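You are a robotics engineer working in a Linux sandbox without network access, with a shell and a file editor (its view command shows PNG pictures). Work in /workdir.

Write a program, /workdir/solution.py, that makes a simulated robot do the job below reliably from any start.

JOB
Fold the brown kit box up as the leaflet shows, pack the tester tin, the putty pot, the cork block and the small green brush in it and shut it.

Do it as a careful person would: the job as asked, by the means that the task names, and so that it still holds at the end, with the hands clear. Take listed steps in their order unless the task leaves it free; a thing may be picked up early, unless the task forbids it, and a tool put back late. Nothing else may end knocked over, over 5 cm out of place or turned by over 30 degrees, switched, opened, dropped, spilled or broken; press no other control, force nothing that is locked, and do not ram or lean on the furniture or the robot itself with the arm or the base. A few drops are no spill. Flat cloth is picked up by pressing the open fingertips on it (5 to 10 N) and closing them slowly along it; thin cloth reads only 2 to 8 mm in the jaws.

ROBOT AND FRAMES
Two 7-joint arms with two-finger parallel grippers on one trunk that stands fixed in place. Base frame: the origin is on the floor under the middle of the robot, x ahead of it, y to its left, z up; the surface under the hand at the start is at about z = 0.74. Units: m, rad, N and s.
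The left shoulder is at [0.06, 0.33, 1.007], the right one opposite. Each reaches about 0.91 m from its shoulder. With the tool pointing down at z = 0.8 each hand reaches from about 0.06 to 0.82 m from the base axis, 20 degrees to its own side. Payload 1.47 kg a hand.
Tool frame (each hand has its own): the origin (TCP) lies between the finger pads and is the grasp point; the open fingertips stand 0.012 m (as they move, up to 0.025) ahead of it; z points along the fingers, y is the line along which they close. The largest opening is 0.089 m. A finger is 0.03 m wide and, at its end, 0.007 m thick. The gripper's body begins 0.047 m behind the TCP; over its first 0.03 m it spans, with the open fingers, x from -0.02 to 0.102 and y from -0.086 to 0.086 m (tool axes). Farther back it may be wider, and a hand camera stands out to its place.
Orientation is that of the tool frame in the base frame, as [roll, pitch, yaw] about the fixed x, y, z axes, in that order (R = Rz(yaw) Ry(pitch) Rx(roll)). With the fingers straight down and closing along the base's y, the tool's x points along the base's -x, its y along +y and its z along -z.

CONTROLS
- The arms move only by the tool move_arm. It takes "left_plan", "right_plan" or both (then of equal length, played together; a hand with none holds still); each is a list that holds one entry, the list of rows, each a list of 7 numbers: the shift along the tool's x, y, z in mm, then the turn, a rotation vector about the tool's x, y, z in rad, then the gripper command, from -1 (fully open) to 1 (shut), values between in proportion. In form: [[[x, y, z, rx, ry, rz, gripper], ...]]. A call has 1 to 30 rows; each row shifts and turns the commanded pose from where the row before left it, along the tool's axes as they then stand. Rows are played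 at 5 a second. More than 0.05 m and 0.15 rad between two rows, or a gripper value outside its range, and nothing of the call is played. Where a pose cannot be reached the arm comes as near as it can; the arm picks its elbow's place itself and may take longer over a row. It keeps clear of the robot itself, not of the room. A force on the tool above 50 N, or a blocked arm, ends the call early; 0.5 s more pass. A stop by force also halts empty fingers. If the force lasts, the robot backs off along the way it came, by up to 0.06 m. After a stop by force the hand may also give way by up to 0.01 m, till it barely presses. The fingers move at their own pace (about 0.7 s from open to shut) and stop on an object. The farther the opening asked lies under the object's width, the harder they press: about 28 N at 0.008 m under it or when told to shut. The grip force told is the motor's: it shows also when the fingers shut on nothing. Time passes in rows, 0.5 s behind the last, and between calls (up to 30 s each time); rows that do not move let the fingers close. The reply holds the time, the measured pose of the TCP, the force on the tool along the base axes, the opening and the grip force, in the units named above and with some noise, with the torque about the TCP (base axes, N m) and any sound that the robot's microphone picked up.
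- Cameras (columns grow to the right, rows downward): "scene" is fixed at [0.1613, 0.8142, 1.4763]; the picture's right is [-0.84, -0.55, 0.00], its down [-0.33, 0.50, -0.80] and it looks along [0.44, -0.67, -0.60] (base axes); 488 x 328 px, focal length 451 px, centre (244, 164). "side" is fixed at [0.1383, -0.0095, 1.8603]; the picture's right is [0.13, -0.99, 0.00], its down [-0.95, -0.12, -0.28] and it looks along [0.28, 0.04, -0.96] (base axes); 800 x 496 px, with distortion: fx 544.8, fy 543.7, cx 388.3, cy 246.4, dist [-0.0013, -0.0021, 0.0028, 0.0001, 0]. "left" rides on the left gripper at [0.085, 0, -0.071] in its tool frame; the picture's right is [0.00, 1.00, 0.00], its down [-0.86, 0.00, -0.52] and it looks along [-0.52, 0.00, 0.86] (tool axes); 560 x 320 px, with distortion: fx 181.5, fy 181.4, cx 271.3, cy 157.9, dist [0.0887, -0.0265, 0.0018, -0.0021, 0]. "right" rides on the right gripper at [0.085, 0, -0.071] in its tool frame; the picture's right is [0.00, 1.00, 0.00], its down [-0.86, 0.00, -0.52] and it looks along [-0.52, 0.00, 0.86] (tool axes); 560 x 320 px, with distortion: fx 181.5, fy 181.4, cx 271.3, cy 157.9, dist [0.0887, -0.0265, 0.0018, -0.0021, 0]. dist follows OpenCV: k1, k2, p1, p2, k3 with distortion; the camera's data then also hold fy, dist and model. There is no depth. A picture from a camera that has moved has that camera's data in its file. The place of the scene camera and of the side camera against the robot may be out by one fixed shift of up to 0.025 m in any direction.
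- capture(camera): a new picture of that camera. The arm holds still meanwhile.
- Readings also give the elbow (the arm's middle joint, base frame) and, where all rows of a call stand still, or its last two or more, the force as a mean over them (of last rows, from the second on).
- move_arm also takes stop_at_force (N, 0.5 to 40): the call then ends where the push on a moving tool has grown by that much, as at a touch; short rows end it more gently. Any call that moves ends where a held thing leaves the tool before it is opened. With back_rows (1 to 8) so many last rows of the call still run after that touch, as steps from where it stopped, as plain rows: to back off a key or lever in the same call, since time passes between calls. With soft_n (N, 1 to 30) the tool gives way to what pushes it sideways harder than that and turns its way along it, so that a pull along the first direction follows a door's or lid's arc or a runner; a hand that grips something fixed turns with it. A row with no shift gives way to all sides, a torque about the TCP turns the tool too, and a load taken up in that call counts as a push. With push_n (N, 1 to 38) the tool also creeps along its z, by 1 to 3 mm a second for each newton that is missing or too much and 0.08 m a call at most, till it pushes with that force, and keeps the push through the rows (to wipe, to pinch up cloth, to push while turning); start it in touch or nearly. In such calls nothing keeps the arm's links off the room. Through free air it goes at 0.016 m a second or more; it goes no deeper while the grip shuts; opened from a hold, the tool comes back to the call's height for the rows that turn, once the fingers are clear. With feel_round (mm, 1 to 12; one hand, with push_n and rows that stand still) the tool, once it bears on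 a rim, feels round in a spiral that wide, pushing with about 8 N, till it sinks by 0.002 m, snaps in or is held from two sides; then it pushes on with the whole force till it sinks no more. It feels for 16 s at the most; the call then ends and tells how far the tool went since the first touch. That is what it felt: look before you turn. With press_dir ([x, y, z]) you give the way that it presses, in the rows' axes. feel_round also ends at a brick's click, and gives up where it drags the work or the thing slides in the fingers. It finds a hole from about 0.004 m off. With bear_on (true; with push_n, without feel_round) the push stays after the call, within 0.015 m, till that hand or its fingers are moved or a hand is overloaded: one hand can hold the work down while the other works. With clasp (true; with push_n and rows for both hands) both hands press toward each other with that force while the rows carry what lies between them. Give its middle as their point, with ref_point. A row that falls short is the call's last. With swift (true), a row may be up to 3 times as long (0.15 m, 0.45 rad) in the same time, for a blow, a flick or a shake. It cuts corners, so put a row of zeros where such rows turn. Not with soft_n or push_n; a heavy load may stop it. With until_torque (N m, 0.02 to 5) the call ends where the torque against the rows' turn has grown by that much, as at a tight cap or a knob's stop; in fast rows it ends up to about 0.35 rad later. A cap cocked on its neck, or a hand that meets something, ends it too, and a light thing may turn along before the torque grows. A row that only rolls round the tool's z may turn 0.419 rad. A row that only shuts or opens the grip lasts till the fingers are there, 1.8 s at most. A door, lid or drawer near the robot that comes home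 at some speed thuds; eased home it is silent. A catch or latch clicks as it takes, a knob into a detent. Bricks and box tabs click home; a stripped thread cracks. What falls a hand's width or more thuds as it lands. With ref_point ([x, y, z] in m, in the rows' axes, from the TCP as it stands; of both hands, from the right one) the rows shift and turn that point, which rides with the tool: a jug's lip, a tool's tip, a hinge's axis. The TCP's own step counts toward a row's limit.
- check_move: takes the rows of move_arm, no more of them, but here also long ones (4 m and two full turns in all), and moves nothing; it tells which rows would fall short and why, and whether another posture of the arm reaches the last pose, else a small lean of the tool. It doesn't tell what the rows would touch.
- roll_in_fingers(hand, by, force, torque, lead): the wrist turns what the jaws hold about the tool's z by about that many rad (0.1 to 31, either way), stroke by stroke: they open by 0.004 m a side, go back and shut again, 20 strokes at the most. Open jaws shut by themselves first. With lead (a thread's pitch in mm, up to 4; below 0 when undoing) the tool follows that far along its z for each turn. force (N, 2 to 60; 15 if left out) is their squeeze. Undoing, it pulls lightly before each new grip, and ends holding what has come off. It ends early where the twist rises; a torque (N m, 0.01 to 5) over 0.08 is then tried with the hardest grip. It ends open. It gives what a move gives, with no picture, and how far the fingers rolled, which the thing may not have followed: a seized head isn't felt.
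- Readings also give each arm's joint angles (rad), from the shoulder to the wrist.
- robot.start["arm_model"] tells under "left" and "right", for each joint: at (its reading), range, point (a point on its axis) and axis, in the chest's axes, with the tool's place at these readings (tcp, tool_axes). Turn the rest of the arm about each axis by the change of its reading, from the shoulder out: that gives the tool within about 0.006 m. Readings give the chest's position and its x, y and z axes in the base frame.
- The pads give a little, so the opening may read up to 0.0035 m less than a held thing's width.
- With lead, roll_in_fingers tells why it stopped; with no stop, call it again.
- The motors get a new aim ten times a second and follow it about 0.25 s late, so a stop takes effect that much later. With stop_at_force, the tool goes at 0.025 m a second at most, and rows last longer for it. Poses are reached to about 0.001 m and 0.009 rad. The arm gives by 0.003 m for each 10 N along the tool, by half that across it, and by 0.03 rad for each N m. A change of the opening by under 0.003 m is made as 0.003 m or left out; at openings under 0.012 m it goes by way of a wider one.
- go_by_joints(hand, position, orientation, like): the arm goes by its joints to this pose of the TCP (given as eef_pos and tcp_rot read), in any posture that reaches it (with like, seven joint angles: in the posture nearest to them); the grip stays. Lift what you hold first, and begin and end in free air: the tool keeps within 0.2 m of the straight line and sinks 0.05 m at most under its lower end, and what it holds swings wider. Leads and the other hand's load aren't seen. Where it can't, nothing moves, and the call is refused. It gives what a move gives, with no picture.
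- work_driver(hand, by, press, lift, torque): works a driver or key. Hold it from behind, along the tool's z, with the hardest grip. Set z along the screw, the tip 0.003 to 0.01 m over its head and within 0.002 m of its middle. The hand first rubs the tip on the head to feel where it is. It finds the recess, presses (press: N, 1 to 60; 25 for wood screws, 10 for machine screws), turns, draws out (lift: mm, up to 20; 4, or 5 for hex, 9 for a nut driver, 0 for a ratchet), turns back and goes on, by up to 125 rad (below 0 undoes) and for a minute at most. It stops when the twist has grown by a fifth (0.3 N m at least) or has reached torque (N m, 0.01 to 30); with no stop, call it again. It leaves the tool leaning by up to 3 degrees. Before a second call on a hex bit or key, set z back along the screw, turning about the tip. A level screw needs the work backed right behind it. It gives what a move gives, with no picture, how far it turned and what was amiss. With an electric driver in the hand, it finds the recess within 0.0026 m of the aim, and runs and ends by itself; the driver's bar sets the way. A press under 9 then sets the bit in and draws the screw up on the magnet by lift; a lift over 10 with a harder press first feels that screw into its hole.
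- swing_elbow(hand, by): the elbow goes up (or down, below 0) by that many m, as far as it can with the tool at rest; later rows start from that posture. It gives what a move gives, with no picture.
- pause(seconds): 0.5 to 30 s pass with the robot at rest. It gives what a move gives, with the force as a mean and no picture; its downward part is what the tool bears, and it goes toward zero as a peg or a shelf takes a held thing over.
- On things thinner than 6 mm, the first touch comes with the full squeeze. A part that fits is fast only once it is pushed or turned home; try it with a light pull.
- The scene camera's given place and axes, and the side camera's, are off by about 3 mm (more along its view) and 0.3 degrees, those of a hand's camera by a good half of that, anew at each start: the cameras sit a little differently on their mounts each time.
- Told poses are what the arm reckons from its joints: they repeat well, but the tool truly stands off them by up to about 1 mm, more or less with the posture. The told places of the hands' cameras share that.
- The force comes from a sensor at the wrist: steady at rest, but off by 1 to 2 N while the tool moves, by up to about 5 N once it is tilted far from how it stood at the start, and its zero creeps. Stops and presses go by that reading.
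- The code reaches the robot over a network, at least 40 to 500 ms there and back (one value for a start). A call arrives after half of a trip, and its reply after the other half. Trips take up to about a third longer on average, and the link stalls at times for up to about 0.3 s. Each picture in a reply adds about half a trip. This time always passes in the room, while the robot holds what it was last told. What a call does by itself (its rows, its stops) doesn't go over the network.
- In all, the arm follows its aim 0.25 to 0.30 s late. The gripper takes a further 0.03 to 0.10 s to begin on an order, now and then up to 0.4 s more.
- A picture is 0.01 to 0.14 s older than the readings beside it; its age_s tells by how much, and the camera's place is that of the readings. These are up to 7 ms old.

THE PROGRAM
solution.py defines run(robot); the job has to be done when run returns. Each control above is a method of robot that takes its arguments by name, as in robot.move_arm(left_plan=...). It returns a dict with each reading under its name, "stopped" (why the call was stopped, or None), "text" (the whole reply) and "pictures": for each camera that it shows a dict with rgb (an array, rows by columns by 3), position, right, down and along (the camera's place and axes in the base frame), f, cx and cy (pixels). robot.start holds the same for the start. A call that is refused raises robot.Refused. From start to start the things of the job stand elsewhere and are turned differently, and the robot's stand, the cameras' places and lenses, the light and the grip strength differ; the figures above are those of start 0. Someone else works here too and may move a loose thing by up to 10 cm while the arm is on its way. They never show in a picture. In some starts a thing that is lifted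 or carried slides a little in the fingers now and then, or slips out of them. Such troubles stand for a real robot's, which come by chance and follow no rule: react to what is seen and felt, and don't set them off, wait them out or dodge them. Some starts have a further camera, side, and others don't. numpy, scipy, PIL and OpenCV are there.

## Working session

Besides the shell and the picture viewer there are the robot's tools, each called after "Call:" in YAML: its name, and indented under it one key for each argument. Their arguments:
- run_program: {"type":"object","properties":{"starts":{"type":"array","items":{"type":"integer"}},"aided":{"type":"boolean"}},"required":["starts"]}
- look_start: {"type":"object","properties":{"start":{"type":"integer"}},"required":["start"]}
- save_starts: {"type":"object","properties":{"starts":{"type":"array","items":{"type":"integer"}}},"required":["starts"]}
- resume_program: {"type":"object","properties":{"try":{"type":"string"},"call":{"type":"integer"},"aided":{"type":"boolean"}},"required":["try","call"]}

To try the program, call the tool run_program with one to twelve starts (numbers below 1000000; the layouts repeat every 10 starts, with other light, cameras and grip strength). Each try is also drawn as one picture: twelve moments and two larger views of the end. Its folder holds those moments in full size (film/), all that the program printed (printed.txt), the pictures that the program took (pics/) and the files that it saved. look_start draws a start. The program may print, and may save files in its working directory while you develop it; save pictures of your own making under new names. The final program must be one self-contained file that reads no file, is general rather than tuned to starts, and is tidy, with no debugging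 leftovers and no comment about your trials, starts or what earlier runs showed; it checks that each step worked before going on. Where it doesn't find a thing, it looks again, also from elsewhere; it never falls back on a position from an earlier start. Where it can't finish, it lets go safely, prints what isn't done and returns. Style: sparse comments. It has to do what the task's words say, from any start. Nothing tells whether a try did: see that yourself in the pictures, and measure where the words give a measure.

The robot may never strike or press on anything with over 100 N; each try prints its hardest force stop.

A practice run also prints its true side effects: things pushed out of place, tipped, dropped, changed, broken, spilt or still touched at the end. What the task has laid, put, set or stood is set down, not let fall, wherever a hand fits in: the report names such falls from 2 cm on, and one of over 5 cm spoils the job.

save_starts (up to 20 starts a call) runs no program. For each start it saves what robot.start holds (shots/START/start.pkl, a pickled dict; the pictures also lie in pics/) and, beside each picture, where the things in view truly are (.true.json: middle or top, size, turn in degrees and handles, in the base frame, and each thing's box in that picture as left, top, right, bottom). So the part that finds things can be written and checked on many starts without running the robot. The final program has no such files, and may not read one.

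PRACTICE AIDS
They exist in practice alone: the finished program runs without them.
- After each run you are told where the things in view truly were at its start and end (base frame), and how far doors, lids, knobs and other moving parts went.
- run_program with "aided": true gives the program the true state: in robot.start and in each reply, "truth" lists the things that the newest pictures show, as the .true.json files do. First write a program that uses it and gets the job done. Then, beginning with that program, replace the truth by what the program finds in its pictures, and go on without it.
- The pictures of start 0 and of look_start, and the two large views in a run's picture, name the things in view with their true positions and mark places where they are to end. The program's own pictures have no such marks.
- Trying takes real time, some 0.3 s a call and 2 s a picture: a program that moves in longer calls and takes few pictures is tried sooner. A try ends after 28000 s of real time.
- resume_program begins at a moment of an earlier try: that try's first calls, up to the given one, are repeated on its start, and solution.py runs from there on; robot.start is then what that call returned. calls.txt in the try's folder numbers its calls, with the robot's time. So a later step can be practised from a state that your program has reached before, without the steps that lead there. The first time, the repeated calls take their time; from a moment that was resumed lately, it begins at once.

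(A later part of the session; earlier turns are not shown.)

```bash
cd /workdir && ls && cat mk.sh && wc -l src/* && cat src/d_job.py
```

```text
dev
mk.sh
pics
runs
shots
solution.py
src
src_046
src_047
src_049
src_057
start0
tmp
#!/bin/bash
# mk.sh TAIL [RUNDIR CALL CODE]
cd /workdir
if [ -n "$2" ]; then R="('$2', $3, \"\"\"$4\"\"\")"; else R=None; fi
{ cat src/a_robot.py src/b_model.py src/c_see.py src/d_job.py; echo "RESUME = $R"; cat src/$1; } > solution.py
python3 -c "import ast;ast.parse(open('/workdir/solution.py').read())"
  329 src/a_robot.py
  108 src/b_model.py
  339 src/c_see.py
  776 src/d_job.py
  105 src/z_aid.py
  115 src/z_dev.py
 1772 total


class Crease:
    """Poses of the fingertips' leading edge in the plane across a crease: u outward from it, z up."""

    def __init__(self, foot, out, R):
        self.foot, self.out, self.R = foot, out, R

    def at(self, u, z):
        return touch(self.foot + self.out * u + UP * z, self.R, self.out)

    def arc(self, angle, radius, below=0):
        """At the rim of a panel of this radius, or that far below the rim."""
        return self.at(*(A([0, CARD / 2]) + radius * ray(angle) + CARD / 2 * ray(angle - 90)
                         - below * ray(max(angle, 90))))

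    def load(self, angle, squeeze, turning):
        u, z = turning * ray(angle + 90) - squeeze * ray(angle)
        return self.out * u + UP * z

    def settle(self, tcp, radius):
        """Shifts the crease so that the hand, where it stands, is at the rim of the flat panel."""
        off = tcp - self.at(radius, 0)[0]
        self.foot = self.foot + self.out * (off @ self.out) + UP * off[2]


class Job:
    HOVER = 115

    def __init__(self, robot):
        self.H = Hands(robot)
        self.B = Frame(500, 0, 0)
        self.angles = dict.fromkeys(PANELS, 0.0)
        self.things = {}
        self.leaflet = np.zeros((0, 3))
        self.free = self.tin_hand = None
        self.stances, self.astray = {h: (0,) for h in HANDS}, False

    # Finding the box and the things

    def survey(self, panels=(), needed=()):
        """Looks over the whole table, from more places until the box and the needed things are found."""
        H, views = self.H, []
        self.go_home()
        H.take_postures({h: (0,) for h in HANDS})
        poses = grid_points(np.arange(320, 681, 12), np.arange(-264, 265, 12), np.arange(-50, 51, 5))
        places = grid_points(np.arange(280, 761, 8), np.arange(-520, 521, 8))
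        for (x, y, z, turn), least in zip(LOOKOUTS, (None, 0.68, 0.62, 0.55)):
            H.move({h: [(A([x, SIGN[h] * y, z]), facing(h, turn), 0)] for h in HANDS})
            views += [H.look(h) for h in HANDS]
            if least is None:
                continue
            fit, missing = find_box(views, self.B.pose, self.angles, panels, poses), ['box']
            if fit.support() > 0.1:
                self.B, self.angles, self.leaflet = Frame(*fit.pose), fit.angles, find_leaflet(views)
                seen = [name for name in PATCHES if self.sees(views, name, places, least)]
                missing = [name for name in needed if name not in seen]
            if not missing:
                return
        raise Hitch('not found: ' + ', '.join(missing))

    def sees(self, views, name, places, least):
        behind = places[:, None] - self.leaflet[:, :2]
        places = places[~((behind[..., 0] > -15) & (abs(behind[..., 1]) < 15)).any(1)]
        solids = [self.B.world(points[points[:, 2] > 24]) for points in panel_points(self.angles)]
        solids += [thing_solid(other, place) for other, place in self.things.items() if other != name]
        place, clarity = find_thing([view.without(solids) for view in views], name, places, self.things.get(name))
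        if clarity > least:
            self.things[name] = place
        return clarity > least

    def locate(self, panels, thing):
        """Looks from where the hands are; tells whether that was enough."""
        views = [self.H.look(h) for h in HANDS]
        fit = find_box(views, self.B.pose, self.angles, panels, around(self.B.pose, 108, 24, (9, 9, 4)))
        clear, B = fit.support() > (0.15 if thing else 0.1), Frame(*fit.pose)
        if clear and (not thing or B.distance(self.B) > 15):
            self.B, self.angles = B, fit.angles
        if thing:
            return self.sees(views, thing, self.things[thing].o[:2] + grid_points(*[np.arange(-140, 141, 8)] * 2), 0.66)
        return clear

    # Getting about

    def upright(self, h, turn, x, y, lean=0):
        """Fingers down, turned against the box as nearly as the wrist allows, leaning to the hand's own side."""
        turn = np.clip(turn + SIGN[h] * self.B.yaw, *turn_range(h, self.B.p(x, y)))
        return rot(self.B.d(-SIGN[h], 0), lean) @ facing(h, turn)

    def aside(self, h, y, opening=0):
        """Out of the other hand's way, with a good view of the box."""
        return tip(self.B.p(50, SIGN[h] * y, 170), self.upright(h, 170, 50, SIGN[h] * y), opening)

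    def travel(self, goals):
        H, ways = self.H, {}
        for h, goal in goals.items():
            ways[h] = H.rise(h, min(self.HOVER, goal[0][2] - TABLE - 24))
            via = A([420, self.B.o[1] + SIGN[h] * 175, TABLE + 175])
            ways[h] += H.swing(h, (ways[h][-1][0], H.aim[h][1]), goal, via)
        H.move(ways, swift=True)
        if H.adrift:
            H.anchor()
            H.move({h: [goal] for h, goal in goals.items()})

    def stand(self, stances):
        """The joints drift as the hands go about; the next step begins from these postures with room to move."""
        self.stances, self.astray = stances, True

    def go_home(self):
        """Low hands go up along straight lines as far as they can, and the rest of the way by their joints."""
        if min(self.H.pose(h)[0][2] for h in HANDS) < TABLE + 215:
            try:
                self.travel({h: home(h, stance[0], 0) for h, stance in self.stances.items()})
            except Hitch:
                self.back_off()
        self.H.take_postures(self.stances)
        self.astray = False

    def hover(self, goals, panels=(), thing=None):
        """Brings the hands over their work and looks; follows the box or the thing if it has moved."""
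        for _ in range(4):
            box, place = self.B, self.things.get(thing)
            self.travel(goals())
            if not self.locate(panels, thing):
                self.survey(panels, [thing] if thing else [])
                self.H.take_postures(self.stances)
                self.travel(goals())
            if box.distance(self.B) < 20 and (not thing or norm(place.o - self.things[thing].o) < 25):
                return
        raise Hitch('it keeps moving')

    def step(self, what, look, done, work=None, tries=3):
        """Looks, and works until a look shows that it is done."""
        for n in range(tries + 1):
            try:
                if self.astray:
                    self.go_home()
                look()
                if done():
                    return
                if n < tries:
                    work()
            except Hitch as hitch:
                print(f'{what}: {hitch}')
                self.back_off()
                self.astray = True
        raise Unfinished(what)

    def back_off(self):
        """Takes the load off both hands, lets go, lifts and opens them: halted fingers stay slack till they move."""
        H = self.H
        openings = {h: min(OPEN, H.width(h) + 20) if H.width(h) > 1.5 else None for h in HANDS}
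        with suppress(Hitch):
            H.move({h: [(*H.pose(h), openings[h]), STAY, STAY] for h in HANDS}, slipping=True)
        for _ in range(3):
            with suppress(Hitch):
                H.move({h: H.rise(h, self.HOVER) + [(None, None, max(25, H.aim[h][2]))] for h in HANDS})
                return H.anchor()

    def clutter(self, but=None):
        return np.vstack([np.zeros((0, 3))] + [thing_outline(n, p) for n, p in self.things.items() if n != but])

    def room(self, poses, patch, margin=25):
        return np.minimum(gaps(poses, self.clutter(), patch), gaps(poses, self.leaflet, patch) - margin)

    def standing_leaflet(self):
        return np.vstack([self.leaflet + z * A([0.3, 0, 1]) for z in range(20, 261, 30)])

    def clear_turn(self, h, x, y):
        """The camera ahead, or turned inward as far as the leaflet demands."""
        for turn in (180, 165, 150):
            pose = tip(self.B.p(x, y), self.upright(h, turn, x, y))
            if np.min(hand_gap(pose, self.standing_leaflet()), initial=99) > 25:
                return turn
        return 135

    def finger_room(self, poses, h, rim, places):
        """Room for a finger beside the rim, at each of these places along it."""
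        return A([self.room(poses, (x - 19, x + 19, SIGN[h] * rim, SIGN[h] * (rim + 28)), 40) for x in places])

    def finger_place(self, h, rim, places):
        room = self.finger_room(self.B.pose[None], h, rim, places)[:, 0]
        return places[np.argmax(np.minimum(room, 10))]

    # Folding

    def holder(self, h, x, y=18, turn=180, height=0):
        """The hand that holds the card down, at a height over its spot. It leans away from the other hand."""
        R = self.upright(h, turn, x, SIGN[h] * y, 22)
        return tip(self.B.p(x, SIGN[h] * y, CARD) + R[:, 2] * height / R[2, 2], R)

    def hold_down(self, h, spot, force, brace=(0, 0)):
        loads = (-UP * force / 6, -UP * force / 2, -UP * force, self.B.d(*brace) - UP * force)
        return ([self.holder(h, *spot, height=z) for z in LANDING]
                + [self.H.pressing(h, self.holder(h, *spot), f) for f in loads])

    def meet_rim(self, h, C, radius, holding):
        """Slides a finger over the table against the rim of a flat panel."""
        H = self.H

        def on_table(u, push=0, down=3):
            return H.pressing(h, C.at(radius + u, 0), -C.out * push - down * UP)

        H.move({h: [C.at(radius + 9, z) for z in LANDING] + [on_table(8, 0, f) for f in (2, 5, 10, 10, 10)], **holding})
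        if H.force(h)[2] < 4:
            raise Brink('there is no table beside the rim')
        H.move({h: [on_table(*k) for k in ((8,), (7,), (3,), (0, 2), (0, 7))] + [STAY]})
        for more in (-2.5, -5, -7.5):
            if H.force(h) @ C.out > 3.5:
                break
            H.move({h: [on_table(more, 7), STAY]})
        expect(H.force(h) @ C.out > 2.5 and H.pose(h)[0][2] < C.at(0, 2.5)[0][2], 'the rim was not felt')
        C.settle(H.pose(h)[0], radius)

    def bend(self, h, name, C, radius, over, seconds, holding, easing):
        """Lifts a panel's rim by friction, gets under it and bends it so far that it springs back to its place."""
        H = self.H

        def lift(t):
            load = C.load(t, np.interp(t, [0, 5, 42], [11, 16, 16]), np.interp(t, [0, 3, 20], [0.3, 1, 3.8]))
            return H.pressing(h, C.arc(t, radius), load)

        def push(t):
            load = C.load(t, np.interp(t, [20, 45, 85], [7.5, 6.5, 0]), np.interp(t, [18, 35, 100], [1.2, 4, 3.2]))
            return H.pressing(h, C.arc(t, radius, 8), load)

        start = self.angles[name] - 8
        if start < 22:
            self.meet_rim(h, C, radius, holding)
            H.move({h: [lift(t) for t in (0, 0, 2, 5, 9, 15, 23, 32, 42)]})
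            expect(H.force(h) @ C.out > 2.5, 'the rim slipped')
            ways, start = [C.arc(30, radius), C.arc(20, radius + 5), C.arc(18, radius + 5, 8)], 18
        else:
            outside = C.arc(start, radius + 6, 8)
            H.move({h: [(outside[0] + UP * 50, *outside[1:]), outside], **holding})
            ways = []
        stiff = 130 if 'side' in name else over
        ways += [C.arc(start, radius + 1, 8)] + [push(t) for t in (19, 24, 32, 44, 58, *span(58, stiff, 15)) if t > start]
        H.move({h: ways, OTHER[h]: [STAY] * (len(ways) - len(easing)) + easing})
        if stiff < over:
            # The ears meet the walls here, and need time to give way.
            H.move({h: [push(t) for t in span(stiff, over, 0.9)]})
        if seconds:
            H.wait(seconds)
        H.move({h: [C.arc(t, radius, 8) for t in span(over, 0.55 * over, 18)] + [C.arc(0.48 * over, radius + 14)]})

    def fold_panel(self, h, name, crease, spot, radius, over, seconds, rest):
        """crease() is where the finger works, spot() the holder's place, rest the angles after springing back."""
        o, out = OTHER[h], A(PANELS[name][2])
        bent = []

        def across():
            rim = A(crease()) + (radius + 16) * out
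            turn = 270 if out[0] else self.clear_turn(h, *rim)
            return Crease(self.B.p(*crease()), self.B.d(*out), self.upright(h, turn, *rim))

        def goals():
            return {h: across().at(radius + 10, self.HOVER), o: self.holder(o, *spot(), height=self.HOVER)}

        def work():
            more = 8 if bent and self.angles[name] > 0.6 * rest[name] else 0
            holding = {o: self.hold_down(o, spot(), 27, 7 * out)}
            easing = [self.H.pressing(o, self.holder(o, *spot()), f * self.B.d(*out / 4, -1)) for f in (22, 16, 11)]
            self.bend(h, name, across(), radius, min(over + more, 166), seconds and seconds + more, holding, easing)
            self.angles.update(rest)
            bent.append(name)

        self.step(f'folding the {name}', lambda: self.hover(goals, (name,)),
                  lambda: bent and self.angles[name] > rest[name] - 19, work, tries=4)
        self.angles.update(rest)

    def fold_side(self, h):
        def x():
            return self.finger_place(h, 156, (0, 15, -15, 30, -30, 45, -45))

        self.fold_panel(h, h + ' side', lambda: (x(), SIGN[h] * 106.5), lambda: (x(),), radius=49, over=157,
                        seconds=8, rest={h + ' side': 91, h + ' front ear': -26, h + ' back ear': -26})

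    def fold_wing(self, h):
        def x():
            return self.finger_place(h, 144, (200, 212, 190, 224, 234))

        self.fold_panel(h, h + ' wing', lambda: (x(), SIGN[h] * 102), lambda: (x() - 5,), radius=41.5, over=160,
                        seconds=8, rest={h + ' wing': 94})

    def fold_flap(self, h):
        self.fold_panel(h, 'flap', lambda: (268.5, SIGN[h] * 12), lambda: (178, 22, 205), radius=40.5, over=108,
                        seconds=0, rest={'flap': 53})

    def fold_ears(self, h):
        s, o, spot = SIGN[h], OTHER[h], (42,)
        ears = {1: h + ' back ear', -1: h + ' front ear'}
        turn = self.clear_turn(h, 115, s * 142)

        def beside(x, y, z=28):
            return tip(self.B.p(x, s * y, z), self.upright(h, turn, 0, s * 130))

        def on_ear(end, t, gap=0):
            along, normal = A([end * cosd(t), -s * sind(t)]), A([end * sind(t), s * cosd(t)])
            point = A([end * 73.2, s * 109]) + 44 * along + (CARD / 2 + gap) * normal
            return touch(self.B.p(*point, 20), beside(0, 0)[1], self.B.d(*normal))

        def goals():
            return {h: beside(20, 142, self.HOVER), o: self.holder(o, *spot, height=self.HOVER)}

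        def work():
            self.H.move({h: [beside(20, 142, z) for z in (75, 45, 28)], o: self.hold_down(o, spot, 22)})
< truncated lines 335-499 >
...40, 451, 10), [(-78, 130, -110, 110), (130, 309, -144, 144)], 2 * s)
        rim = poses[:, :2] + 325 * ray(poses[:, 2]).T
        cost += 5 * np.maximum(0, norm(rim - A([60, s * 318])) - 685) + 1.5 * abs(poses[:, 0] - 395)
        for h in HANDS:
            cost += 10 * np.maximum(0, 10 - self.finger_room(poses, h, 144, (190, 212, 234)).max(0))
        return Frame(*poses[np.argmin(cost)])

    def place_for_packing(self):
        poses, cost = self.candidates(np.arange(440, 491, 10), [(-78, 300, -112, 112)], 2 * SIGN[self.free])
        cost += abs(poses[:, 0] - 467) + np.maximum(0, 50 - self.room(poses, (-78, 260, -110, 110)))
        return Frame(*poses[np.argmin(cost)])

    def astride_front(self, h, z, opening):
        return self.astride(h, -73.2, 55, z, opening)

    def astride_side(self, h, z, opening):
        return tip(self.B.p(10, SIGN[h] * 106.5, z), self.upright(h, 180, 10, SIGN[h] * 106.5), opening)

    def slide(self, choose, h, grip):
        H, o = self.H, OTHER[h]
        goal = []

        def goals():
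            return {h: grip(h, self.HOVER, 34), o: self.aside(o, 130)}

        def work():
            B = self.B
            goal[:] = [choose()]
            H.move({h: [grip(h, z, 34) for z in (75, 50, 22)] + [(None, None, 0), STAY, STAY]})
            expect(0.7 < H.width(h) < 15, 'the wall is not between the fingers')
            frames = [Frame(*(B.pose + k * k * (3 - 2 * k) * (goal[0].pose - B.pose))) for k in span(0, 1, 0.125)]
            ways = {k: [(F.world(B.local(H.aim[k][0])), F.R @ B.R.T @ H.aim[k][1], None) for F in frames] for k in HANDS}
            ways[h] += [STAY, (None, None, 30), STAY, STAY]
            H.move(ways)
            self.B = goal[0]

        self.step('sliding the box', lambda: self.hover(goals), lambda: goal and self.B.distance(goal[0]) < 20, work)

    # Raising the back wall and shutting the lid

    def raise_back(self, h):
        """Pinches the flap and carries it round the back wall's crease."""
        H, s, o, spot = self.H, SIGN[h], OTHER[h], (-25, 25, 10)

        def on_flap(wall, lid, opening, away=0, z=21, pull=0):
            total = wall + lid
            x, z0 = A([76.5, CARD / 2]) + 49 * ray(wall) + (142.5 + pull) * ray(total)
            R = self.upright(h, 90, 268, s * 15, 50)
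            Q = rot(self.B.d(0, -1), 0.55 * total)
            return tip(self.B.p(x, s * 15, z0) + Q @ (UP * (z - CARD / 2) - R[:, 2] * away), Q @ R, opening)

        def goals():
            above = self.aside(h, 170) if self.angles['back wall'] > 15 else on_flap(0, 0, 74, 140)
            return {h: above, o: self.holder(o, *spot, height=self.HOVER)}

        def work():
            rest = self.angles['back wall'], self.angles['lid']
            H.move({h: [on_flap(*rest, 74, away, 16) for away in (100, 60, 20, 0, 0, 0)], o: self.hold_down(o, spot, 24)})
            H.move({h: [on_flap(*rest, opening, 0, z) for opening, z in ((55, 19), (35, 21), (15, 21), (0, 21), (0, 21))]})
            walls = [t for t in (1, 4, 10, *range(18, 91, 8)) if t > rest[0]]
            H.move({h: [on_flap(t, min(8, 0.7 * t), 0, pull=2.5) for t in walls]})
            H.wait(2)
            H.move({h: [on_flap(t, 3, 0, pull=1) for t in (84, 76, 68, 60, 52, 44)]})
            H.move({h: [on_flap(42, 2, 50, away) for away in (0, 0, 0, 35, 70)], o: H.rise(o, 75)})
            self.angles.update({'back wall': 39.0, 'lid': 2.0})

        self.step('raising the back wall', lambda: self.hover(goals, ('back wall',)),
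                  lambda: self.angles['back wall'] > 28, work)

    def on_wall_top(self, h, z):
        B, s = self.B, SIGN[h]
        R = rot(B.d(-s, 0), 15) @ rot(B.d(0, -1), 25) @ self.upright(h, 0, -84, s * 25)
        return tip(B.p(-84, s * 25, z - CARD), R)

    def shut(self, h):
        s, o = SIGN[h], OTHER[h]
        tucks = []

        def swung():
            return self.angles['back wall'] + self.angles['lid']

        def goals():
            x = 60 if swung() > 150 else 150
            return {h: tip(self.B.p(x, s * 190, 150), self.upright(h, 180, x, s * 190, 20)), o: self.on_wall_top(o, 130)}

        def work():
            if swung() <= 150:
                self.swing_lid(h)
            self.tuck_flap(h, low=swung() > 150)
            tucks.append(h)
            self.angles.update(zip(LID, USUAL_STATES[LID][-1]))
            self.H.wait(4)

        self.step('shutting the lid', lambda: self.hover(goals, LID),
                  lambda: swung() > (168 if len(tucks) > 1 else 175), work, tries=4)

    def swing_lid(self, h):
        """One hand holds the front wall down, this one pushes the lid over from behind."""
        H, B, s, o = self.H, self.B, SIGN[h], OTHER[h]
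        C = Crease(B.p(76.5, s * 55), B.d(1, 0), self.upright(h, 180, 150, s * 55, 20))

        def on_lid(wall, lid, below, force=0, gap=0):
            total = wall + lid
            u, z = (A([gap, CARD / 2]) + 49 * ray(wall) + 144.4 * ray(total) + CARD / 2 * ray(total - 90)
                    - below * ray(max(total, 90)))
            return H.pressing(h, C.at(u, z), C.load(total, 0, force))

        start = min(32, self.angles['back wall'] - 6)
        behind = on_lid(start, 0, 54, gap=16)[0]
        H.move({o: [self.on_wall_top(o, z) for z in 51.5 + LANDING]
                + [H.pressing(o, self.on_wall_top(o, 51.5), -force * UP) for force in (4, 10, 20)],
                h: [(behind + B.d(0, s * 135, 70), C.R, 0)]})
        expect(H.force(o)[2] > 10, 'the front wall was not felt')
        H.move({h: [(behind + B.d(0, s * y, z), C.R, 0) for y, z in ((80, 45), (0, 35), (0, 0))]})
        ways = [on_lid(*k) for k in ((start, 0, 54), (38, 0, 51), (46, 2, 46), (54, 6, 40), (64, 9, 33), (74, 10, 26), (84, 10, 20))]
        for angles in ((12, 20, 30, 38), (43, 47), (52, 58)):
            H.move({h: ways + [on_lid(90, t, 22 + t / 3, 2) for t in angles]})
            expect(norm(H.force(h)) < 12, 'the lid is caught')
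            ways = []

    def tuck_flap(self, h, low):
        """This hand backs the box up and eases the lid down while the other bends the flap in behind the front wall."""
        H, B, s, o = self.H, self.B, SIGN[h], OTHER[h]
        front = Crease(B.p(76.5, -s * 15), B.d(-1, 0), H.aim[o][1])

        def on_flap(total, flap, force=0, gap=0):
            n = ray(total + flap + 90)
            x, z = A([0, 50.4]) + 143 * ray(total) + 21 * ray(total + flap) - (3 + gap) * n
            return H.pressing(o, front.at(-x, z), B.d(force * n[0], 0, force * n[1]))

        def straddle(total, back=0, up=0):
            """One finger is behind the back wall, the other on the lid."""
            R = rot(B.d(0, 1), 193 - total) @ self.upright(h, 270, 40, s * 20)
            return tip(B.p(77.9 + back, s * 20, 32 + up) + 43 * B.d(cosd(total - 13), 0, sind(total - 13)), R, 86)

        def on_top(z):
            return touch(B.p(-50, -s * 15, z), front.R, UP)

        if low:
            ways = [front.at(180, 110), on_flap(164, 85, gap=18), STAY, on_flap(164, 85, gap=5)]
            bending = (163, 92, 4), (163, 104, 6), (163, 116, 7)
        else:
            ways = [front.at(185, 75), front.at(185, 125), front.at(170, 145), on_flap(148, 53, gap=18), STAY,
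                    on_flap(148, 53, gap=5), on_flap(151, 56, 1), on_flap(153, 60, 2)]
            bending = (154, 72, 3.5), (156, 86, 5), (158, 100, 6), (160, 112, 6.5)
        H.move({o: H.rise(o, 0) + ways})
        H.move({h: [(H.aim[h][0] + B.d(30, 0, 35), None, None), straddle(bending[0][0], 22, 50), STAY]}, swift=True)
        H.move({h: [straddle(bending[0][0], *k) for k in ((20, 22), (10, 10), (3, 3), (0, 0))]}, slipping=True)
        for stages in (bending, ((164, 112, 6.5), (167.5, 106, 6))):
            H.move({o: [on_flap(*k) for k in stages],
                    h: [H.pressing(h, straddle(k[0] + 1), B.d(-k[2], 0, -4)) for k in stages]}, slipping=True)
        H.move({h: [H.pressing(h, straddle(172), B.d(-2, 0, -5))]}, slipping=True)
        expect(H.force(h)[2] < 10, 'the flap stands on the front wall')
        H.move({o: [front.at(150, 66), front.at(160, 75), front.at(155, 100), on_top(88)]}, slipping=True)
        H.move({o: [on_top(z) for z in (72, 62, 55, 51, 49.5)], h: [straddle(172)]}, slipping=True)
        H.wait(4)
        H.move({h: [straddle(172, *k) for k in ((4, 2), (12, 10), (20, 70))]}, slipping=True)
        H.move({o: H.rise(o, 100)})

    # Packing

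    def spot(self, name):
        """Where a thing is to lie in the box, and the hand's turn that puts it there."""
        s = SIGN[self.tin_hand]
        return {'tester tin': (-6, s * 64, 90), 'putty pot': (-6, -s * 66, 90),
                'cork block': (-17, -s * 2, 180), 'small green brush': (47, 0, 90)}[name]

    def packed(self, name):
        x, y, _ = self.B.local(thing_outline(name, self.things[name])).T
        return x.min() > -61 and x.max() < 72 and abs(y).max() < 98

    def grasp(self, h, name):
        """The grip on a thing that keeps the hand best clear of everything else."""
        _, _, height, width, along = THINGS[name]
        place = self.things[name]
        point = place.p(along, 0, max(2.5, height - 14) + (CARD if self.packed(name) else 0))
        low, high = turn_range(h, point)
        if is_round(name):
            turns = np.arange(low + 20, 240, 15)
        else:
            turns = (SIGN[h] * place.yaw - low) % 180 + low + A([0, 180])
            turns = turns[turns < high]
        obstacles = np.vstack([self.clutter(name), self.B.world(np.vstack(panel_points(self.angles))), self.standing_leaflet()])
        grips = []
        for turn in turns:
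            for spare in (26, 17):
                grip = (*tip(point, facing(h, turn), width)[:2], width + spare)
                crowding = np.maximum(0, 12 - np.sort(hand_gap(grip, obstacles))[:5]).sum()
                grips.append((crowding + 0.04 * abs(turn - 120) - 0.2 * spare, grip))
        return min(grips, key=lambda g: g[0])[1]

    def pack(self, name):
        H, width = self.H, THINGS[name][3]
        chosen = {}

        def goals():
            y = self.B.local(self.things[name].o)[1]
            h = chosen['hand'] if chosen and abs(y) < 110 else 'left' if y > 0 else 'right'
            p, R, _ = H.aim[h] if chosen.get('laid') else self.grasp(h, name)
            chosen.update(hand=h, laid=False)
            return {h: (A([p[0], p[1], TABLE + 135]), R, OPEN), OTHER[h]: self.aside(OTHER[h], 230, OPEN)}

        def work():
            h = chosen['hand']
            chosen['set_down'] = False
            p, R, w = self.grasp(h, name)
            H.move({h: H.swing(h, H.aim[h], (p + 75 * UP, R, w)) + [(p + z * UP, R, w) for z in (32, 16, 7, 0)]})
            H.move({h: [(p, R, width + 8), (p, R, width - 7), STAY, STAY]})
            expect(self.holds(h, name), 'the grip missed')
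            try:
                self.carry(h, name, p)
            except Hitch:
                if self.holds(h, name):
                    up = H.rise(h, 72)
                    H.move({h: up + H.swing(h, (up[-1][0], up[0][1]), (p + 68 * UP, R, None))
                            + [(p + z * UP, R, None) for z in (20, 1)]})
                raise
            chosen.update(laid=True, set_down=True)

        self.step(f'packing the {name}', lambda: self.hover(goals, thing=name),
                  lambda: chosen.get('set_down') and self.packed(name), work, tries=6)

    def holds(self, h, name):
        return abs(self.H.width(h) - THINGS[name][3] + 1) < 5 and self.H.read[h + '_grip_force'] > 5

    def carry(self, h, name, start):
        H, B = self.H, self.B
        x, y, turn = self.spot(name)
        R = self.upright(h, turn, x, y)
        held = H.aim[h][1].T @ (start - self.things[name].o)
        low = B.p(x, y, 0 if self.packed(name) else CARD) + R @ held + 0.3 * UP
        up = (start + 68 * UP, H.aim[h][1], None)
        H.move({h: [(start + 20 * UP, None, None), up]})
        expect(self.holds(h, name), 'it slipped out')
        beside = (B.p(min(x, 0), SIGN[h] * 170, up[0][2] - TABLE), R, None)
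        H.move({h: H.swing(h, up, beside) + [(low + 66 * UP, R, None)]})
        expect(self.holds(h, name), 'it slipped out')
        H.move({h: [(low + z * UP, R, None) for z in (*LANDING, 0, 0)]})
        H.move({h: [(None, None, H.width(h) + 11), STAY, STAY, (low + 30 * UP, R, None), (low + 70 * UP, R, None)]})
        self.things[name] = Frame(*B.p(x, y)[:2], self.things[name].yaw + heading(R[:, 0]) - heading(up[1][:, 0]))

    # The stages of the job

    def find_all(self):
        self.step('looking over the table', lambda: self.survey(needed=THINGS), lambda: True, tries=1)
        self.free = 'left' if len(self.leaflet) and self.leaflet[:, 1].mean() < self.B.o[1] else 'right'

    def outer_hand(self):
        """The hand on the side toward which the lid points."""
        return 'left' if self.B.yaw > 0 else 'right'

    def fold_tray(self):
        first = self.outer_hand()
        second = OTHER[first]
        self.stand({h: (180,) for h in HANDS})
        self.fold_side(first)
        self.fold_side(second)
        self.fold_ears(second)
        self.fold_ears(first)
        self.stand({first: (240,), second: (180,)})
        self.fold_front(first)

    def fold_lid(self):
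        free, other = self.free, OTHER[self.free]
        self.slide(self.place_for_lid, OTHER[self.outer_hand()], self.astride_front)
        self.stand({free: (240,), other: (200,)})
        self.fold_flap(free)
        self.fold_wing(free)
        self.fold_wing(other)
        self.slide(self.place_for_packing, OTHER[self.outer_hand()], self.astride_front)
        self.stand({free: (90, ELBOW_WIDE), other: (20, ELBOW_WIDE)})
        self.raise_back(free)

    def pack_all(self):
        self.stand({h: (120,) for h in HANDS})
        self.tin_hand = 'left' if self.B.local(self.things['tester tin'].o)[1] > 0 else 'right'
        for name in THINGS:
            self.pack(name)

    def close(self):
        self.things.clear()
        if self.B.distance(self.place_for_packing()) > 30:
            self.slide(self.place_for_packing, OTHER[self.outer_hand()], self.astride_front)
        self.stand({self.free: (180,), OTHER[self.free]: (10, ELBOW_OUT)})
        self.shut(self.free)

    def withdraw(self):
        self.back_off()
        with suppress(Hitch):
            self.H.move({h: self.H.rise(h, 220) for h in HANDS})


def run(robot):
    job = Job(robot)
    stages = {'finding the box and the things': job.find_all, 'folding the tray': job.fold_tray,
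              'folding the lid': job.fold_lid, 'packing': job.pack_all, 'shutting the box': job.close}
    try:
        for name in list(stages):
            stages[name]()
            del stages[name]
        print('The box is folded, packed and shut.')
    except (Unfinished, robot.Refused) as trouble:
        print(f'Stopped at {trouble}. Not done: {", ".join(stages)}.')
    finally:
        job.withdraw()
```

```bash
cd /workdir && sed -n 330,502p src/d_job.py
```

```text
        def across(x, y):
            return Crease(self.B.p(x, s * y), self.B.d(-1, 0), self.upright(h, 270, -190, s * y))

        def state():
            return [self.angles[n] for n in FRONT]

        def flat():
            return front_rim(*state())[1] < 11 and sum(state()) < 80

        def rolled():
            return sum(state()) > 215

        def goals():
            return {h: across(-129 if sum(state()) < 80 else -76.5, 18).at(61, self.HOVER),
                    o: self.holder(o, *spot, height=self.HOVER)}

        def make_room():
            slides.append(o)
            self.back_off()
            self.slide(self.place_inland, o, self.astride_side)

        def work():
            if s * self.B.p(-140, 0)[1] < -142 and not slides and not rolled():
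                return make_room()
            holding = {o: self.hold_down(o, spot, 30, (-11, 0))}
            if flat():
                try:
                    self.lift_front(h, across(-129, 18), holding)
                except Brink:
                    return make_room()
                self.raise_front(h, across(-76.5, 35), (0, 0, 0))
            elif sum(state()) < 80:
                C = across(-76.5, 35)
                p, R, w = self.on_inner(h, C, *state())
                H.move({h: [(p + 16 * C.out + z * UP, R, w) for z in (30, 0)], **holding})
                self.raise_front(h, C, state())
            elif not rolled():
                C = across(-76.5, 35)
                H.move({h: [C.at(75, 100), C.at(75, 62)], **holding})
                H.move({h: [C.at(*k) for k in ((45, 62), (28, 62), (10, 63), (-8, 63), (-22, 60))]})
            if not rolled():
                self.roll_front(h, across(-76.5, 35))
            self.pinch_front(o)
            self.lock_front(h, across(-76.5, 20).R)
            presses.append(h)
            self.angles.update(dict.fromkeys(FRONT, 90))

        self.step('rolling the front wall into its slots', lambda: self.hover(goals, FRONT),
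                  lambda: rolled() and ('click' in H.heard or len(presses) > 1), work, tries=6)
        self.angles.update(dict.fromkeys(FRONT, 90))

    def lift_front(self, h, C, holding):
        H, seen = self.H, C.foot
        self.meet_rim(h, C, 51, holding)
        self.B = Frame(*(self.B.o + C.foot - seen)[:2], self.B.yaw)
        loads = {t: C.load(t, np.interp(t, [0, 8, 40, 65], [12, 18, 18, 14]), np.interp(t, [0, 3, 30], [0.5, 1.5, 5.3]))
                 for t in (0, 0.5, 2, 5, 9, 15, 22, 30, 40, 50, 62)}
        H.move({h: [H.pressing(h, C.arc(t, 51), load) for t, load in loads.items()]})
        expect(H.force(h) @ C.out > 2.5, 'the rim slipped')
        H.move({h: [C.arc(50, 48), C.arc(36, 51), C.arc(28, 62), C.at(62, 20), C.at(60, 5)]})

    def on_inner(self, h, C, wall, top, inner, force=0, below=12):
        """The fingertip near the inner wall's end; it bears with its other edge once that end points down."""
        total = wall + top + inner
        u, z = front_rim(wall, top, inner) + CARD / 2 * ray(total - 90) - below * ray(max(total, 90))
        thickness = abs(C.out @ C.R) @ A([30, 12, 0])
        u -= thickness * np.clip((total - 172) / 30, 0, 1)
        return self.H.pressing(h, C.at(u, max(z, 3)), C.load(total, 0, force))

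    def raise_front(self, h, C, state):
        stages = ((0, 7, 5), (0, 14, 11), (4, 22, 16), (10, 30, 20), (20, 36, 22), (32, 38, 22), (45, 38, 20),
                  (57, 36, 20, 3), (69, 36, 20, 3), (80, 36, 20, 3), (88, 40, 20, 3))
        self.H.move({h: [self.on_inner(h, C, *k) for k in stages if sum(k[:3]) > sum(state)]})
        expect(self.H.force(h) @ C.out > 1.2, 'the wall did not come up')

    def roll_front(self, h, C):
        H = self.H
        H.move({h: [self.on_inner(h, C, 89, *k, below=10) for k in ((52, 20, 6), (68, 21, 6), (82, 22, 7))]})
        expect(norm(H.force(h)) < 16, 'the ears are in the way')
        H.move({h: [self.on_inner(h, C, 89, 90, inner, 7, below=10) for inner in (28, 38, 48)]})

    def pinch_front(self, h):
        """This hand pinches the two walls together."""
        H, B, s = self.H, self.B, SIGN[h]

        def pinch(x, z, opening):
            return self.astride(h, x, 68, z, opening)

        halfway = tip(B.p(0, s * 110, 110), self.upright(h, 225, 0, s * 110, 20))
        H.move({h: H.rise(h, 55) + [halfway, pinch(-61, 100, 72)]}, swift=True)
        H.move({h: [pinch(-61, z, 72) for z in (60, 26, 26, 13)] + [pinch(-61, 10, 50), STAY, STAY]})
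        H.move({h: [pinch(-64, 10, 37), pinch(-67, 10, 24), STAY]})
        H.move({h: [pinch(-68.5, 10, 0), pinch(-71.5, 10, 0), STAY]})
        for _ in range(12):
            if H.width(h) > 12:
                H.wait(1.5)
        expect(5 < H.width(h) < 15, 'the two walls did not come together')

    def lock_front(self, h, R, preloads=(10, 0, 20)):
        """Presses on the wall while the other hand's pinch is eased, till the tabs click into their slots."""
        H, B, s, o = self.H, self.B, SIGN[h], OTHER[h]

        def pinch(opening, x=-73, z=10):
            return self.astride(o, x, 68, z, opening)

        def on_top(z, force=0):
            return H.pressing(h, tip(B.p(-72, s * 20, z), R), -force * UP)

        H.move({o: [pinch(0), STAY], h: H.rise(h, 72) + [on_top(66)]})
        for preload in preloads:
            H.move({o: [pinch(0), STAY, STAY], h: [on_top(61), on_top(57)] + ([on_top(52, preload)] if preload else [])}, slipping=True)
            H.move({o: [pinch(16), STAY]}, slipping=True)
            for force in (max(8, preload), 28):
                H.move({h: [on_top(52, force), STAY]}, slipping=True)
            if 'click' in H.heard:
                break
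        H.move({h: [on_top(52, 10)], o: [pinch(26), STAY, pinch(50, -66), pinch(76, -58), STAY, pinch(76, -58, 80)]}, slipping=True)
        H.move({h: [on_top(53), on_top(70)]}, slipping=True)

    # Sliding the box to where the arms can work on it

    def candidates(self, xs, patches, yaw):
        """Places for the box, and a cost for getting there past the things on the table."""
        x0, y0, yaw0 = self.B.pose
        turns = np.linspace(yaw0, yaw, 7)
        grid = np.meshgrid(xs, y0 + np.arange(-150, 151, 10), turns)
        poses = np.column_stack([g.ravel() for g in grid])
        cost = 0.15 * abs(poses[:, 1] - SIGN[self.free] * 40) + 2 * abs(poses[:, 2] - turns[-1])
        for patch in patches:
            enough = min(12, self.room(self.B.pose[None], patch)[0])
            for k in (0.2, 0.4, 0.6, 0.8, 1):
                cost += 20 * np.maximum(0, enough - self.room(self.B.pose + k * (poses - self.B.pose), patch))
        return poses, cost

    def place_inland(self):
        x, y, yaw = self.B.pose
        poses, cost = self.candidates([x + 35], [(-180, 130, -110, 110), (130, 309, -144, 144)], 0.6 * yaw)
        return Frame(*poses[np.argmin(cost + 0.3 * abs(poses[:, 1] - np.clip(y, -60, 60)))])

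    def place_for_lid(self):
        s = SIGN[self.free]
        poses, cost = self.candidates(np.arange(340, 451, 10), [(-78, 130, -110, 110), (130, 309, -144, 144)], 2 * s)
        rim = poses[:, :2] + 325 * ray(poses[:, 2]).T
        cost += 5 * np.maximum(0, norm(rim - A([60, s * 318])) - 685) + 1.5 * abs(poses[:, 0] - 395)
        for h in HANDS:
            cost += 10 * np.maximum(0, 10 - self.finger_room(poses, h, 144, (190, 212, 234)).max(0))
        return Frame(*poses[np.argmin(cost)])

    def place_for_packing(self):
        poses, cost = self.candidates(np.arange(440, 491, 10), [(-78, 300, -112, 112)], 2 * SIGN[self.free])
        cost += abs(poses[:, 0] - 467) + np.maximum(0, 50 - self.room(poses, (-78, 260, -110, 110)))
        return Frame(*poses[np.argmin(cost)])

    def astride_front(self, h, z, opening):
        return self.astride(h, -73.2, 55, z, opening)

    def astride_side(self, h, z, opening):
        return tip(self.B.p(10, SIGN[h] * 106.5, z), self.upright(h, 180, 10, SIGN[h] * 106.5), opening)

    def slide(self, choose, h, grip):
        H, o = self.H, OTHER[h]
        goal = []

        def goals():
            return {h: grip(h, self.HOVER, 34), o: self.aside(o, 130)}

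        def work():
            B = self.B
            goal[:] = [choose()]
            H.move({h: [grip(h, z, 34) for z in (75, 50, 22)] + [(None, None, 0), STAY, STAY]})
            expect(0.7 < H.width(h) < 15, 'the wall is not between the fingers')
            frames = [Frame(*(B.pose + k * k * (3 - 2 * k) * (goal[0].pose - B.pose))) for k in span(0, 1, 0.125)]
```

```bash
cd /workdir && cat src/a_robot.py
```

```text
"""Folds the kit box, packs the four things and shuts the lid. Lengths are in mm, angles in degrees."""
from contextlib import suppress
from copy import copy

import cv2
import numpy as np
from scipy import ndimage
from scipy.spatial import ConvexHull
from scipy.spatial.transform import Rotation

A = np.array
HANDS = ('left', 'right')
OTHER = {'left': 'right', 'right': 'left'}
SIGN = {'left': 1, 'right': -1}
UP = A([0.0, 0.0, 1.0])
TABLE = 740.0
OPEN = 88.8
STAY = (None, None, None)
LANDING = A([50, 22, 9, 4, 2])

# Postures of either arm with the hand at its home place.
ELBOW_UP = (0.43, -0.43, -0.01, 2.36, -0.01, 1.21, -2.72)
ELBOW_OUT = (-1.75, 0.65, 2.36, 2.34, -0.46, 1.33, -2.31)
ELBOW_WIDE = (-1.51, 0.84, 2.22, 2.32, -0.64, 1.45, -2.14)

# Places of either hand from which it sees the whole table: x, y to its own side, z, turn.
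LOOKOUTS = ((380, 190, 1000, 0), (420, 270, 960, 30), (340, 125, 960, 0), (490, 200, 1020, 20))


class Hitch(Exception):
    """A step went wrong and may be tried again."""


class Brink(Hitch):
    """The box lies too near the table's edge."""


class Unfinished(Exception):
    """A step could not be done."""


def expect(condition, otherwise):
    if not condition:
        raise Hitch(otherwise)


def norm(v):
    return np.linalg.norm(v, axis=-1)


def unit(v):
    return A(v, float) / np.linalg.norm(v)


def sind(a):
    return np.sin(np.radians(a))


def cosd(a):
    return np.cos(np.radians(a))


def ray(a):
    return A([cosd(a), sind(a)])


def heading(v):
    return np.degrees(np.arctan2(v[1], v[0]))


def wrap(a):
    return (a + 180) % 360 - 180


def span(a, b, step):
    return np.linspace(a, b, max(1, int(np.ceil(abs(b - a) / step))) + 1)[1:]


def turned(vector):
    return cv2.Rodrigues(A(vector, float))[0]


def rot(axis, angle):
    return turned(unit(axis) * np.radians(angle))


def rotvec(R):
    return Rotation.from_matrix(R).as_rotvec()


class Frame:
    """The box's axes: origin under the middle of its floor, x toward the lid, y left, z up."""

    def __init__(self, x, y, yaw):
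        self.pose = A([x, y, yaw], float)
        self.o = A([x, y, TABLE])
        self.yaw = yaw
        self.R = rot(UP, yaw)

    def p(self, x, y, z=0):
        return self.o + self.d(x, y, z)

    def d(self, x, y, z=0):
        return self.R @ A([x, y, z], float)

    def local(self, points):
        return (points - self.o) @ self.R

    def world(self, points):
        return points @ self.R.T + self.o

    def distance(self, other):
        return max(norm(self.p(x, 0) - other.p(x, 0)) for x in (-150, 250))


# The hands. A pose is (TCP, rotation, opening).

def facing(h, turn):
    """Fingers down; the camera is toward the robot at turn 0, inward at 90, ahead at 180."""
    x = A([-cosd(turn), -SIGN[h] * sind(turn), 0])
    return np.column_stack([x, np.cross(-UP, x), -UP])


def bearing(h, p):
    return heading([p[0] - 60, 330 - SIGN[h] * p[1]])


def turn_range(h, p):
    return 40 - bearing(h, p), 330 - bearing(h, p)


def home(h, turn, opening=None):
    return A([380.0, SIGN[h] * 190, 1000]), facing(h, turn), opening


def lean_and_roll(h, pose):
    """The tool's lean from the vertical, and about how far the wrist is rolled from its middle."""
    p, R = pose[:2]
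    axis = np.cross(-UP, R[:, 2])
    lean = axis / max(norm(axis), 1e-9) * np.arccos(np.clip(-R[2, 2], -1, 1))
    x = turned(-lean) @ R[:, 0]
    return lean, wrap(heading([-x[0], -SIGN[h] * x[1]]) + bearing(h, p) - 180)


def tip_depth(opening):
    return np.sqrt(54.7 ** 2 - (opening / 2 - 9.4) ** 2) - 29.5


def tip(point, R, opening=0.0):
    return point - R[:, 2] * tip_depth(opening), R, opening


def touch(point, R, normal):
    """The shut fingertips meet a face of this normal at the point."""
    side = np.clip(-4 * R.T @ normal, -1, 1)
    return tip(point - R @ A([15 * side[0], 6 * side[1], 0]), R)


def hand_gap(pose, points):
    """Distance of each point from the gripper."""
    p, R, w = pose
    x, y, z = ((points - p) @ R).T
    d = tip_depth(w)
    blocks = [(-15, 15, w / 2 + 8, d - 20, d), (-16, 16, w / 2 + 22, d - 45, d - 20),
              (-20, 20, w / 2 + 48, -77, d - 45), (20, 104, 30, -110, -47), (-55, 55, 55, -260, -77)]
    return np.min([norm(np.maximum(0, np.stack([np.maximum(x0 - x, x - x1), abs(y) - half,
                                                np.maximum(z0 - z, z - z1)], -1)))
                   for x0, x1, half, z0, z1 in blocks], axis=0)


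class Arm:
    """An arm's joints, and how far they give under a load."""
    JOINT_GIVE = A([0.92, 0.79, 1.12, 1.4, 4.8, 0.9, 14.6]) * 1e-3

    def __init__(self, model, chest):
        self.zero = A(model['at'])
        self.points = A(model['point']) + chest
        self.axes = A([unit(a) for a in model['axis']])

    def give(self, angles, point, along):
        """mm per N at a point of the tool."""
        R, t = np.eye(3), np.zeros(3)
        levers = []
        for p, axis, change in zip(self.points, self.axes, A(angles) - self.zero):
            levers.append(np.cross(R @ axis, point / 1000 - (R @ p + t)))
            Q = turned(axis * change)
            R, t = R @ Q, R @ (p - Q @ p) + t
        J = A(levers).T
        return 1000 * (J * self.JOINT_GIVE) @ J.T + 0.13 * np.eye(3) + 0.16 * np.outer(along, along)


class Hands:
    """Moves both arms through lists of poses and keeps the newest readings."""

    def __init__(self, robot):
        self.robot = robot
        self.read = dict(robot.start)
        self.reply = robot.start
        self.heard = ''
        self.adrift = False
        self.arm = {h: Arm(self.read['arm_model'][h], A(self.read['chest position'])) for h in HANDS}
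        self.aim = {h: (*self.pose(h), self.width(h)) for h in HANDS}

    def pose(self, h):
        return (A(self.read[h + '_eef_pos']) * 1000,
                Rotation.from_euler('xyz', self.read[h + '_tcp_rot']).as_matrix())

    def width(self, h):
        return self.read[h + '_grip_width'] * 1000

    def force(self, h):
        return A(self.reply.get(h + '_mean force', self.read[h + '_wrist_force']))

    def pressing(self, h, pose, force):
        """The aim at which the hand stands at the pose and pushes with the force."""
        p, R = self.pose(h)
        give = self.arm[h].give(self.read[h + '_joint angles'], p + 24 * R[:, 2], R[:, 2])
        return (pose[0] + give @ force, *pose[1:])

    def take(self, reply):
        self.read.update(reply)
        self.reply = reply
        self.heard += ' '.join(line for line in reply['text'].split('\n') if line.startswith('heard'))
        if reply['stopped']:
            self.lose_aim()
            raise Hitch(reply['stopped'])

    def lose_aim(self):
        self.aim = {h: (*self.pose(h), self.aim[h][2]) for h in HANDS}
        self.adrift = True

    def anchor(self):
        """With the hands free and at rest, their poses tell the commanded ones again."""
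        self.wait(1)
        self.lose_aim()
        self.adrift = False

    def wait(self, seconds):
        self.take(self.robot.pause(seconds=seconds))

    def look(self, h):
        picture = self.robot.capture(camera=h)['pictures'][h]
        return View(picture, h, {k: (*self.pose(k), self.width(k)) for k in HANDS})

    def track(self, h, ways, step, turn):
        p, R, w = self.aim[h]
        poses = []
        for q, Q, v in ways:
            q, Q, w = p if q is None else q, R if Q is None else Q, w if v is None else v
            change = rotvec(R.T @ Q)
            n = max(1, int(np.ceil(max(norm(q - p) / step, norm(change) / turn))))
            poses += [(p + (q - p) * i / n, R @ turned(change * i / n), w) for i in range(1, n + 1)]
            p, R = q, Q
        return poses

    def plan(self, h, track):
        p, R, _ = self.aim[h]
        rows = []
        for q, Q, w in track:
            grip = np.clip(1 - 2 * w / OPEN, -1, 1)
            rows.append([float(x) for x in (*(R.T @ (q - p)), *rotvec(R.T @ Q), grip)])
            p, R = q, Q
        return [rows]

    def move(self, ways, swift=False, slipping=False):
        """With slipping, it is no trouble if the card slides out of the fingers."""
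        if slipping:
            try:
                return self.move(ways, swift)
            except Hitch as hitch:
                expect('held thing' in str(hitch), hitch)
        step, turn = (80, 0.36) if swift else (45, 0.14)
        tracks = {h: self.track(h, poses, step, turn) for h, poses in ways.items()}
        n = max(map(len, tracks.values()))
        tracks = {h: t + t[-1:] * (n - len(t)) for h, t in tracks.items()}
        for i in range(0, n, 30):
            part = {h: t[i:i + 30] for h, t in tracks.items()}
            plans = {h + '_plan': self.plan(h, t) for h, t in part.items()}
            reply = self.robot.move_arm(**plans, **({'swift': True} if swift else {}))
            self.aim.update({h: t[-1] for h, t in part.items()})
            self.take(reply)
            if swift and max(map(self.lag, part)) > 3:
                self.wait(0.7)
            for h in HANDS:
                load = norm(self.force(h))
                twist = norm(rotvec(self.aim[h][1].T @ self.pose(h)[1]))
                if self.lag(h) > 7 + 0.8 * load or twist > 0.05 + 0.004 * load:
                    self.lose_aim()
                    raise Hitch(f'the {h} hand fell short')

    def lag(self, h):
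        return norm(self.pose(h)[0] - self.aim[h][0])

    def take_posture(self, h, turn, posture=ELBOW_UP):
        """Goes to the home place with the joints as in the posture."""
        p, R, _ = home(h, turn)
        like = [*posture[:6], float(posture[6] + np.radians(turn))]
        if np.max(abs(A(self.read[h + '_joint angles']) - like)) > 0.3 or norm(self.pose(h)[0] - p) > 20:
            self.take(self.robot.go_by_joints(hand=h, position=(p / 1000).tolist(), like=like,
                                              orientation=Rotation.from_matrix(R).as_euler('xyz').tolist()))
            self.aim[h] = (p, R, self.aim[h][2])

    def take_postures(self, stances):
        """An arm that finds the other in its way gets a second turn."""
        waiting = list(stances)
        for h in 2 * waiting:
            if h in waiting:
                with suppress(self.robot.Refused):
                    self.take_posture(h, *stances[h])
                    waiting.remove(h)

    def rise(self, h, height):
        """Takes the load off the hand and lifts it, with the fingertips to at least that height."""
        p, R = self.pose(h)
        lift = max(0, TABLE + height - p[2] - 24 * R[2, 2])
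        return [(p + UP, R, None), (p + UP * max(lift, 1), None, None)]

    def swing(self, h, start, goal, via=None):
        """Poses between two poses, rolling the way round that the wrist allows."""
        (lean0, roll0), (lean1, roll1) = lean_and_roll(h, start), lean_and_roll(h, goal)
        marks, points = [0, 1], [start[0], goal[0]]
        if via is not None and abs(roll1 - roll0) > 50:
            marks, points = [0, 0.25, 0.75, 1], [start[0], via, via, goal[0]]
        poses = []
        for k in span(0, 1, 1 if abs(roll1 - roll0) <= 50 else 0.25):
            p = A([np.interp(k, marks, c) for c in A(points).T])
            roll = roll0 + k * (roll1 - roll0)
            poses.append((p, turned(lean0 + k * (lean1 - lean0)) @ facing(h, roll + 180 - bearing(h, p)), goal[2]))
        return poses
```

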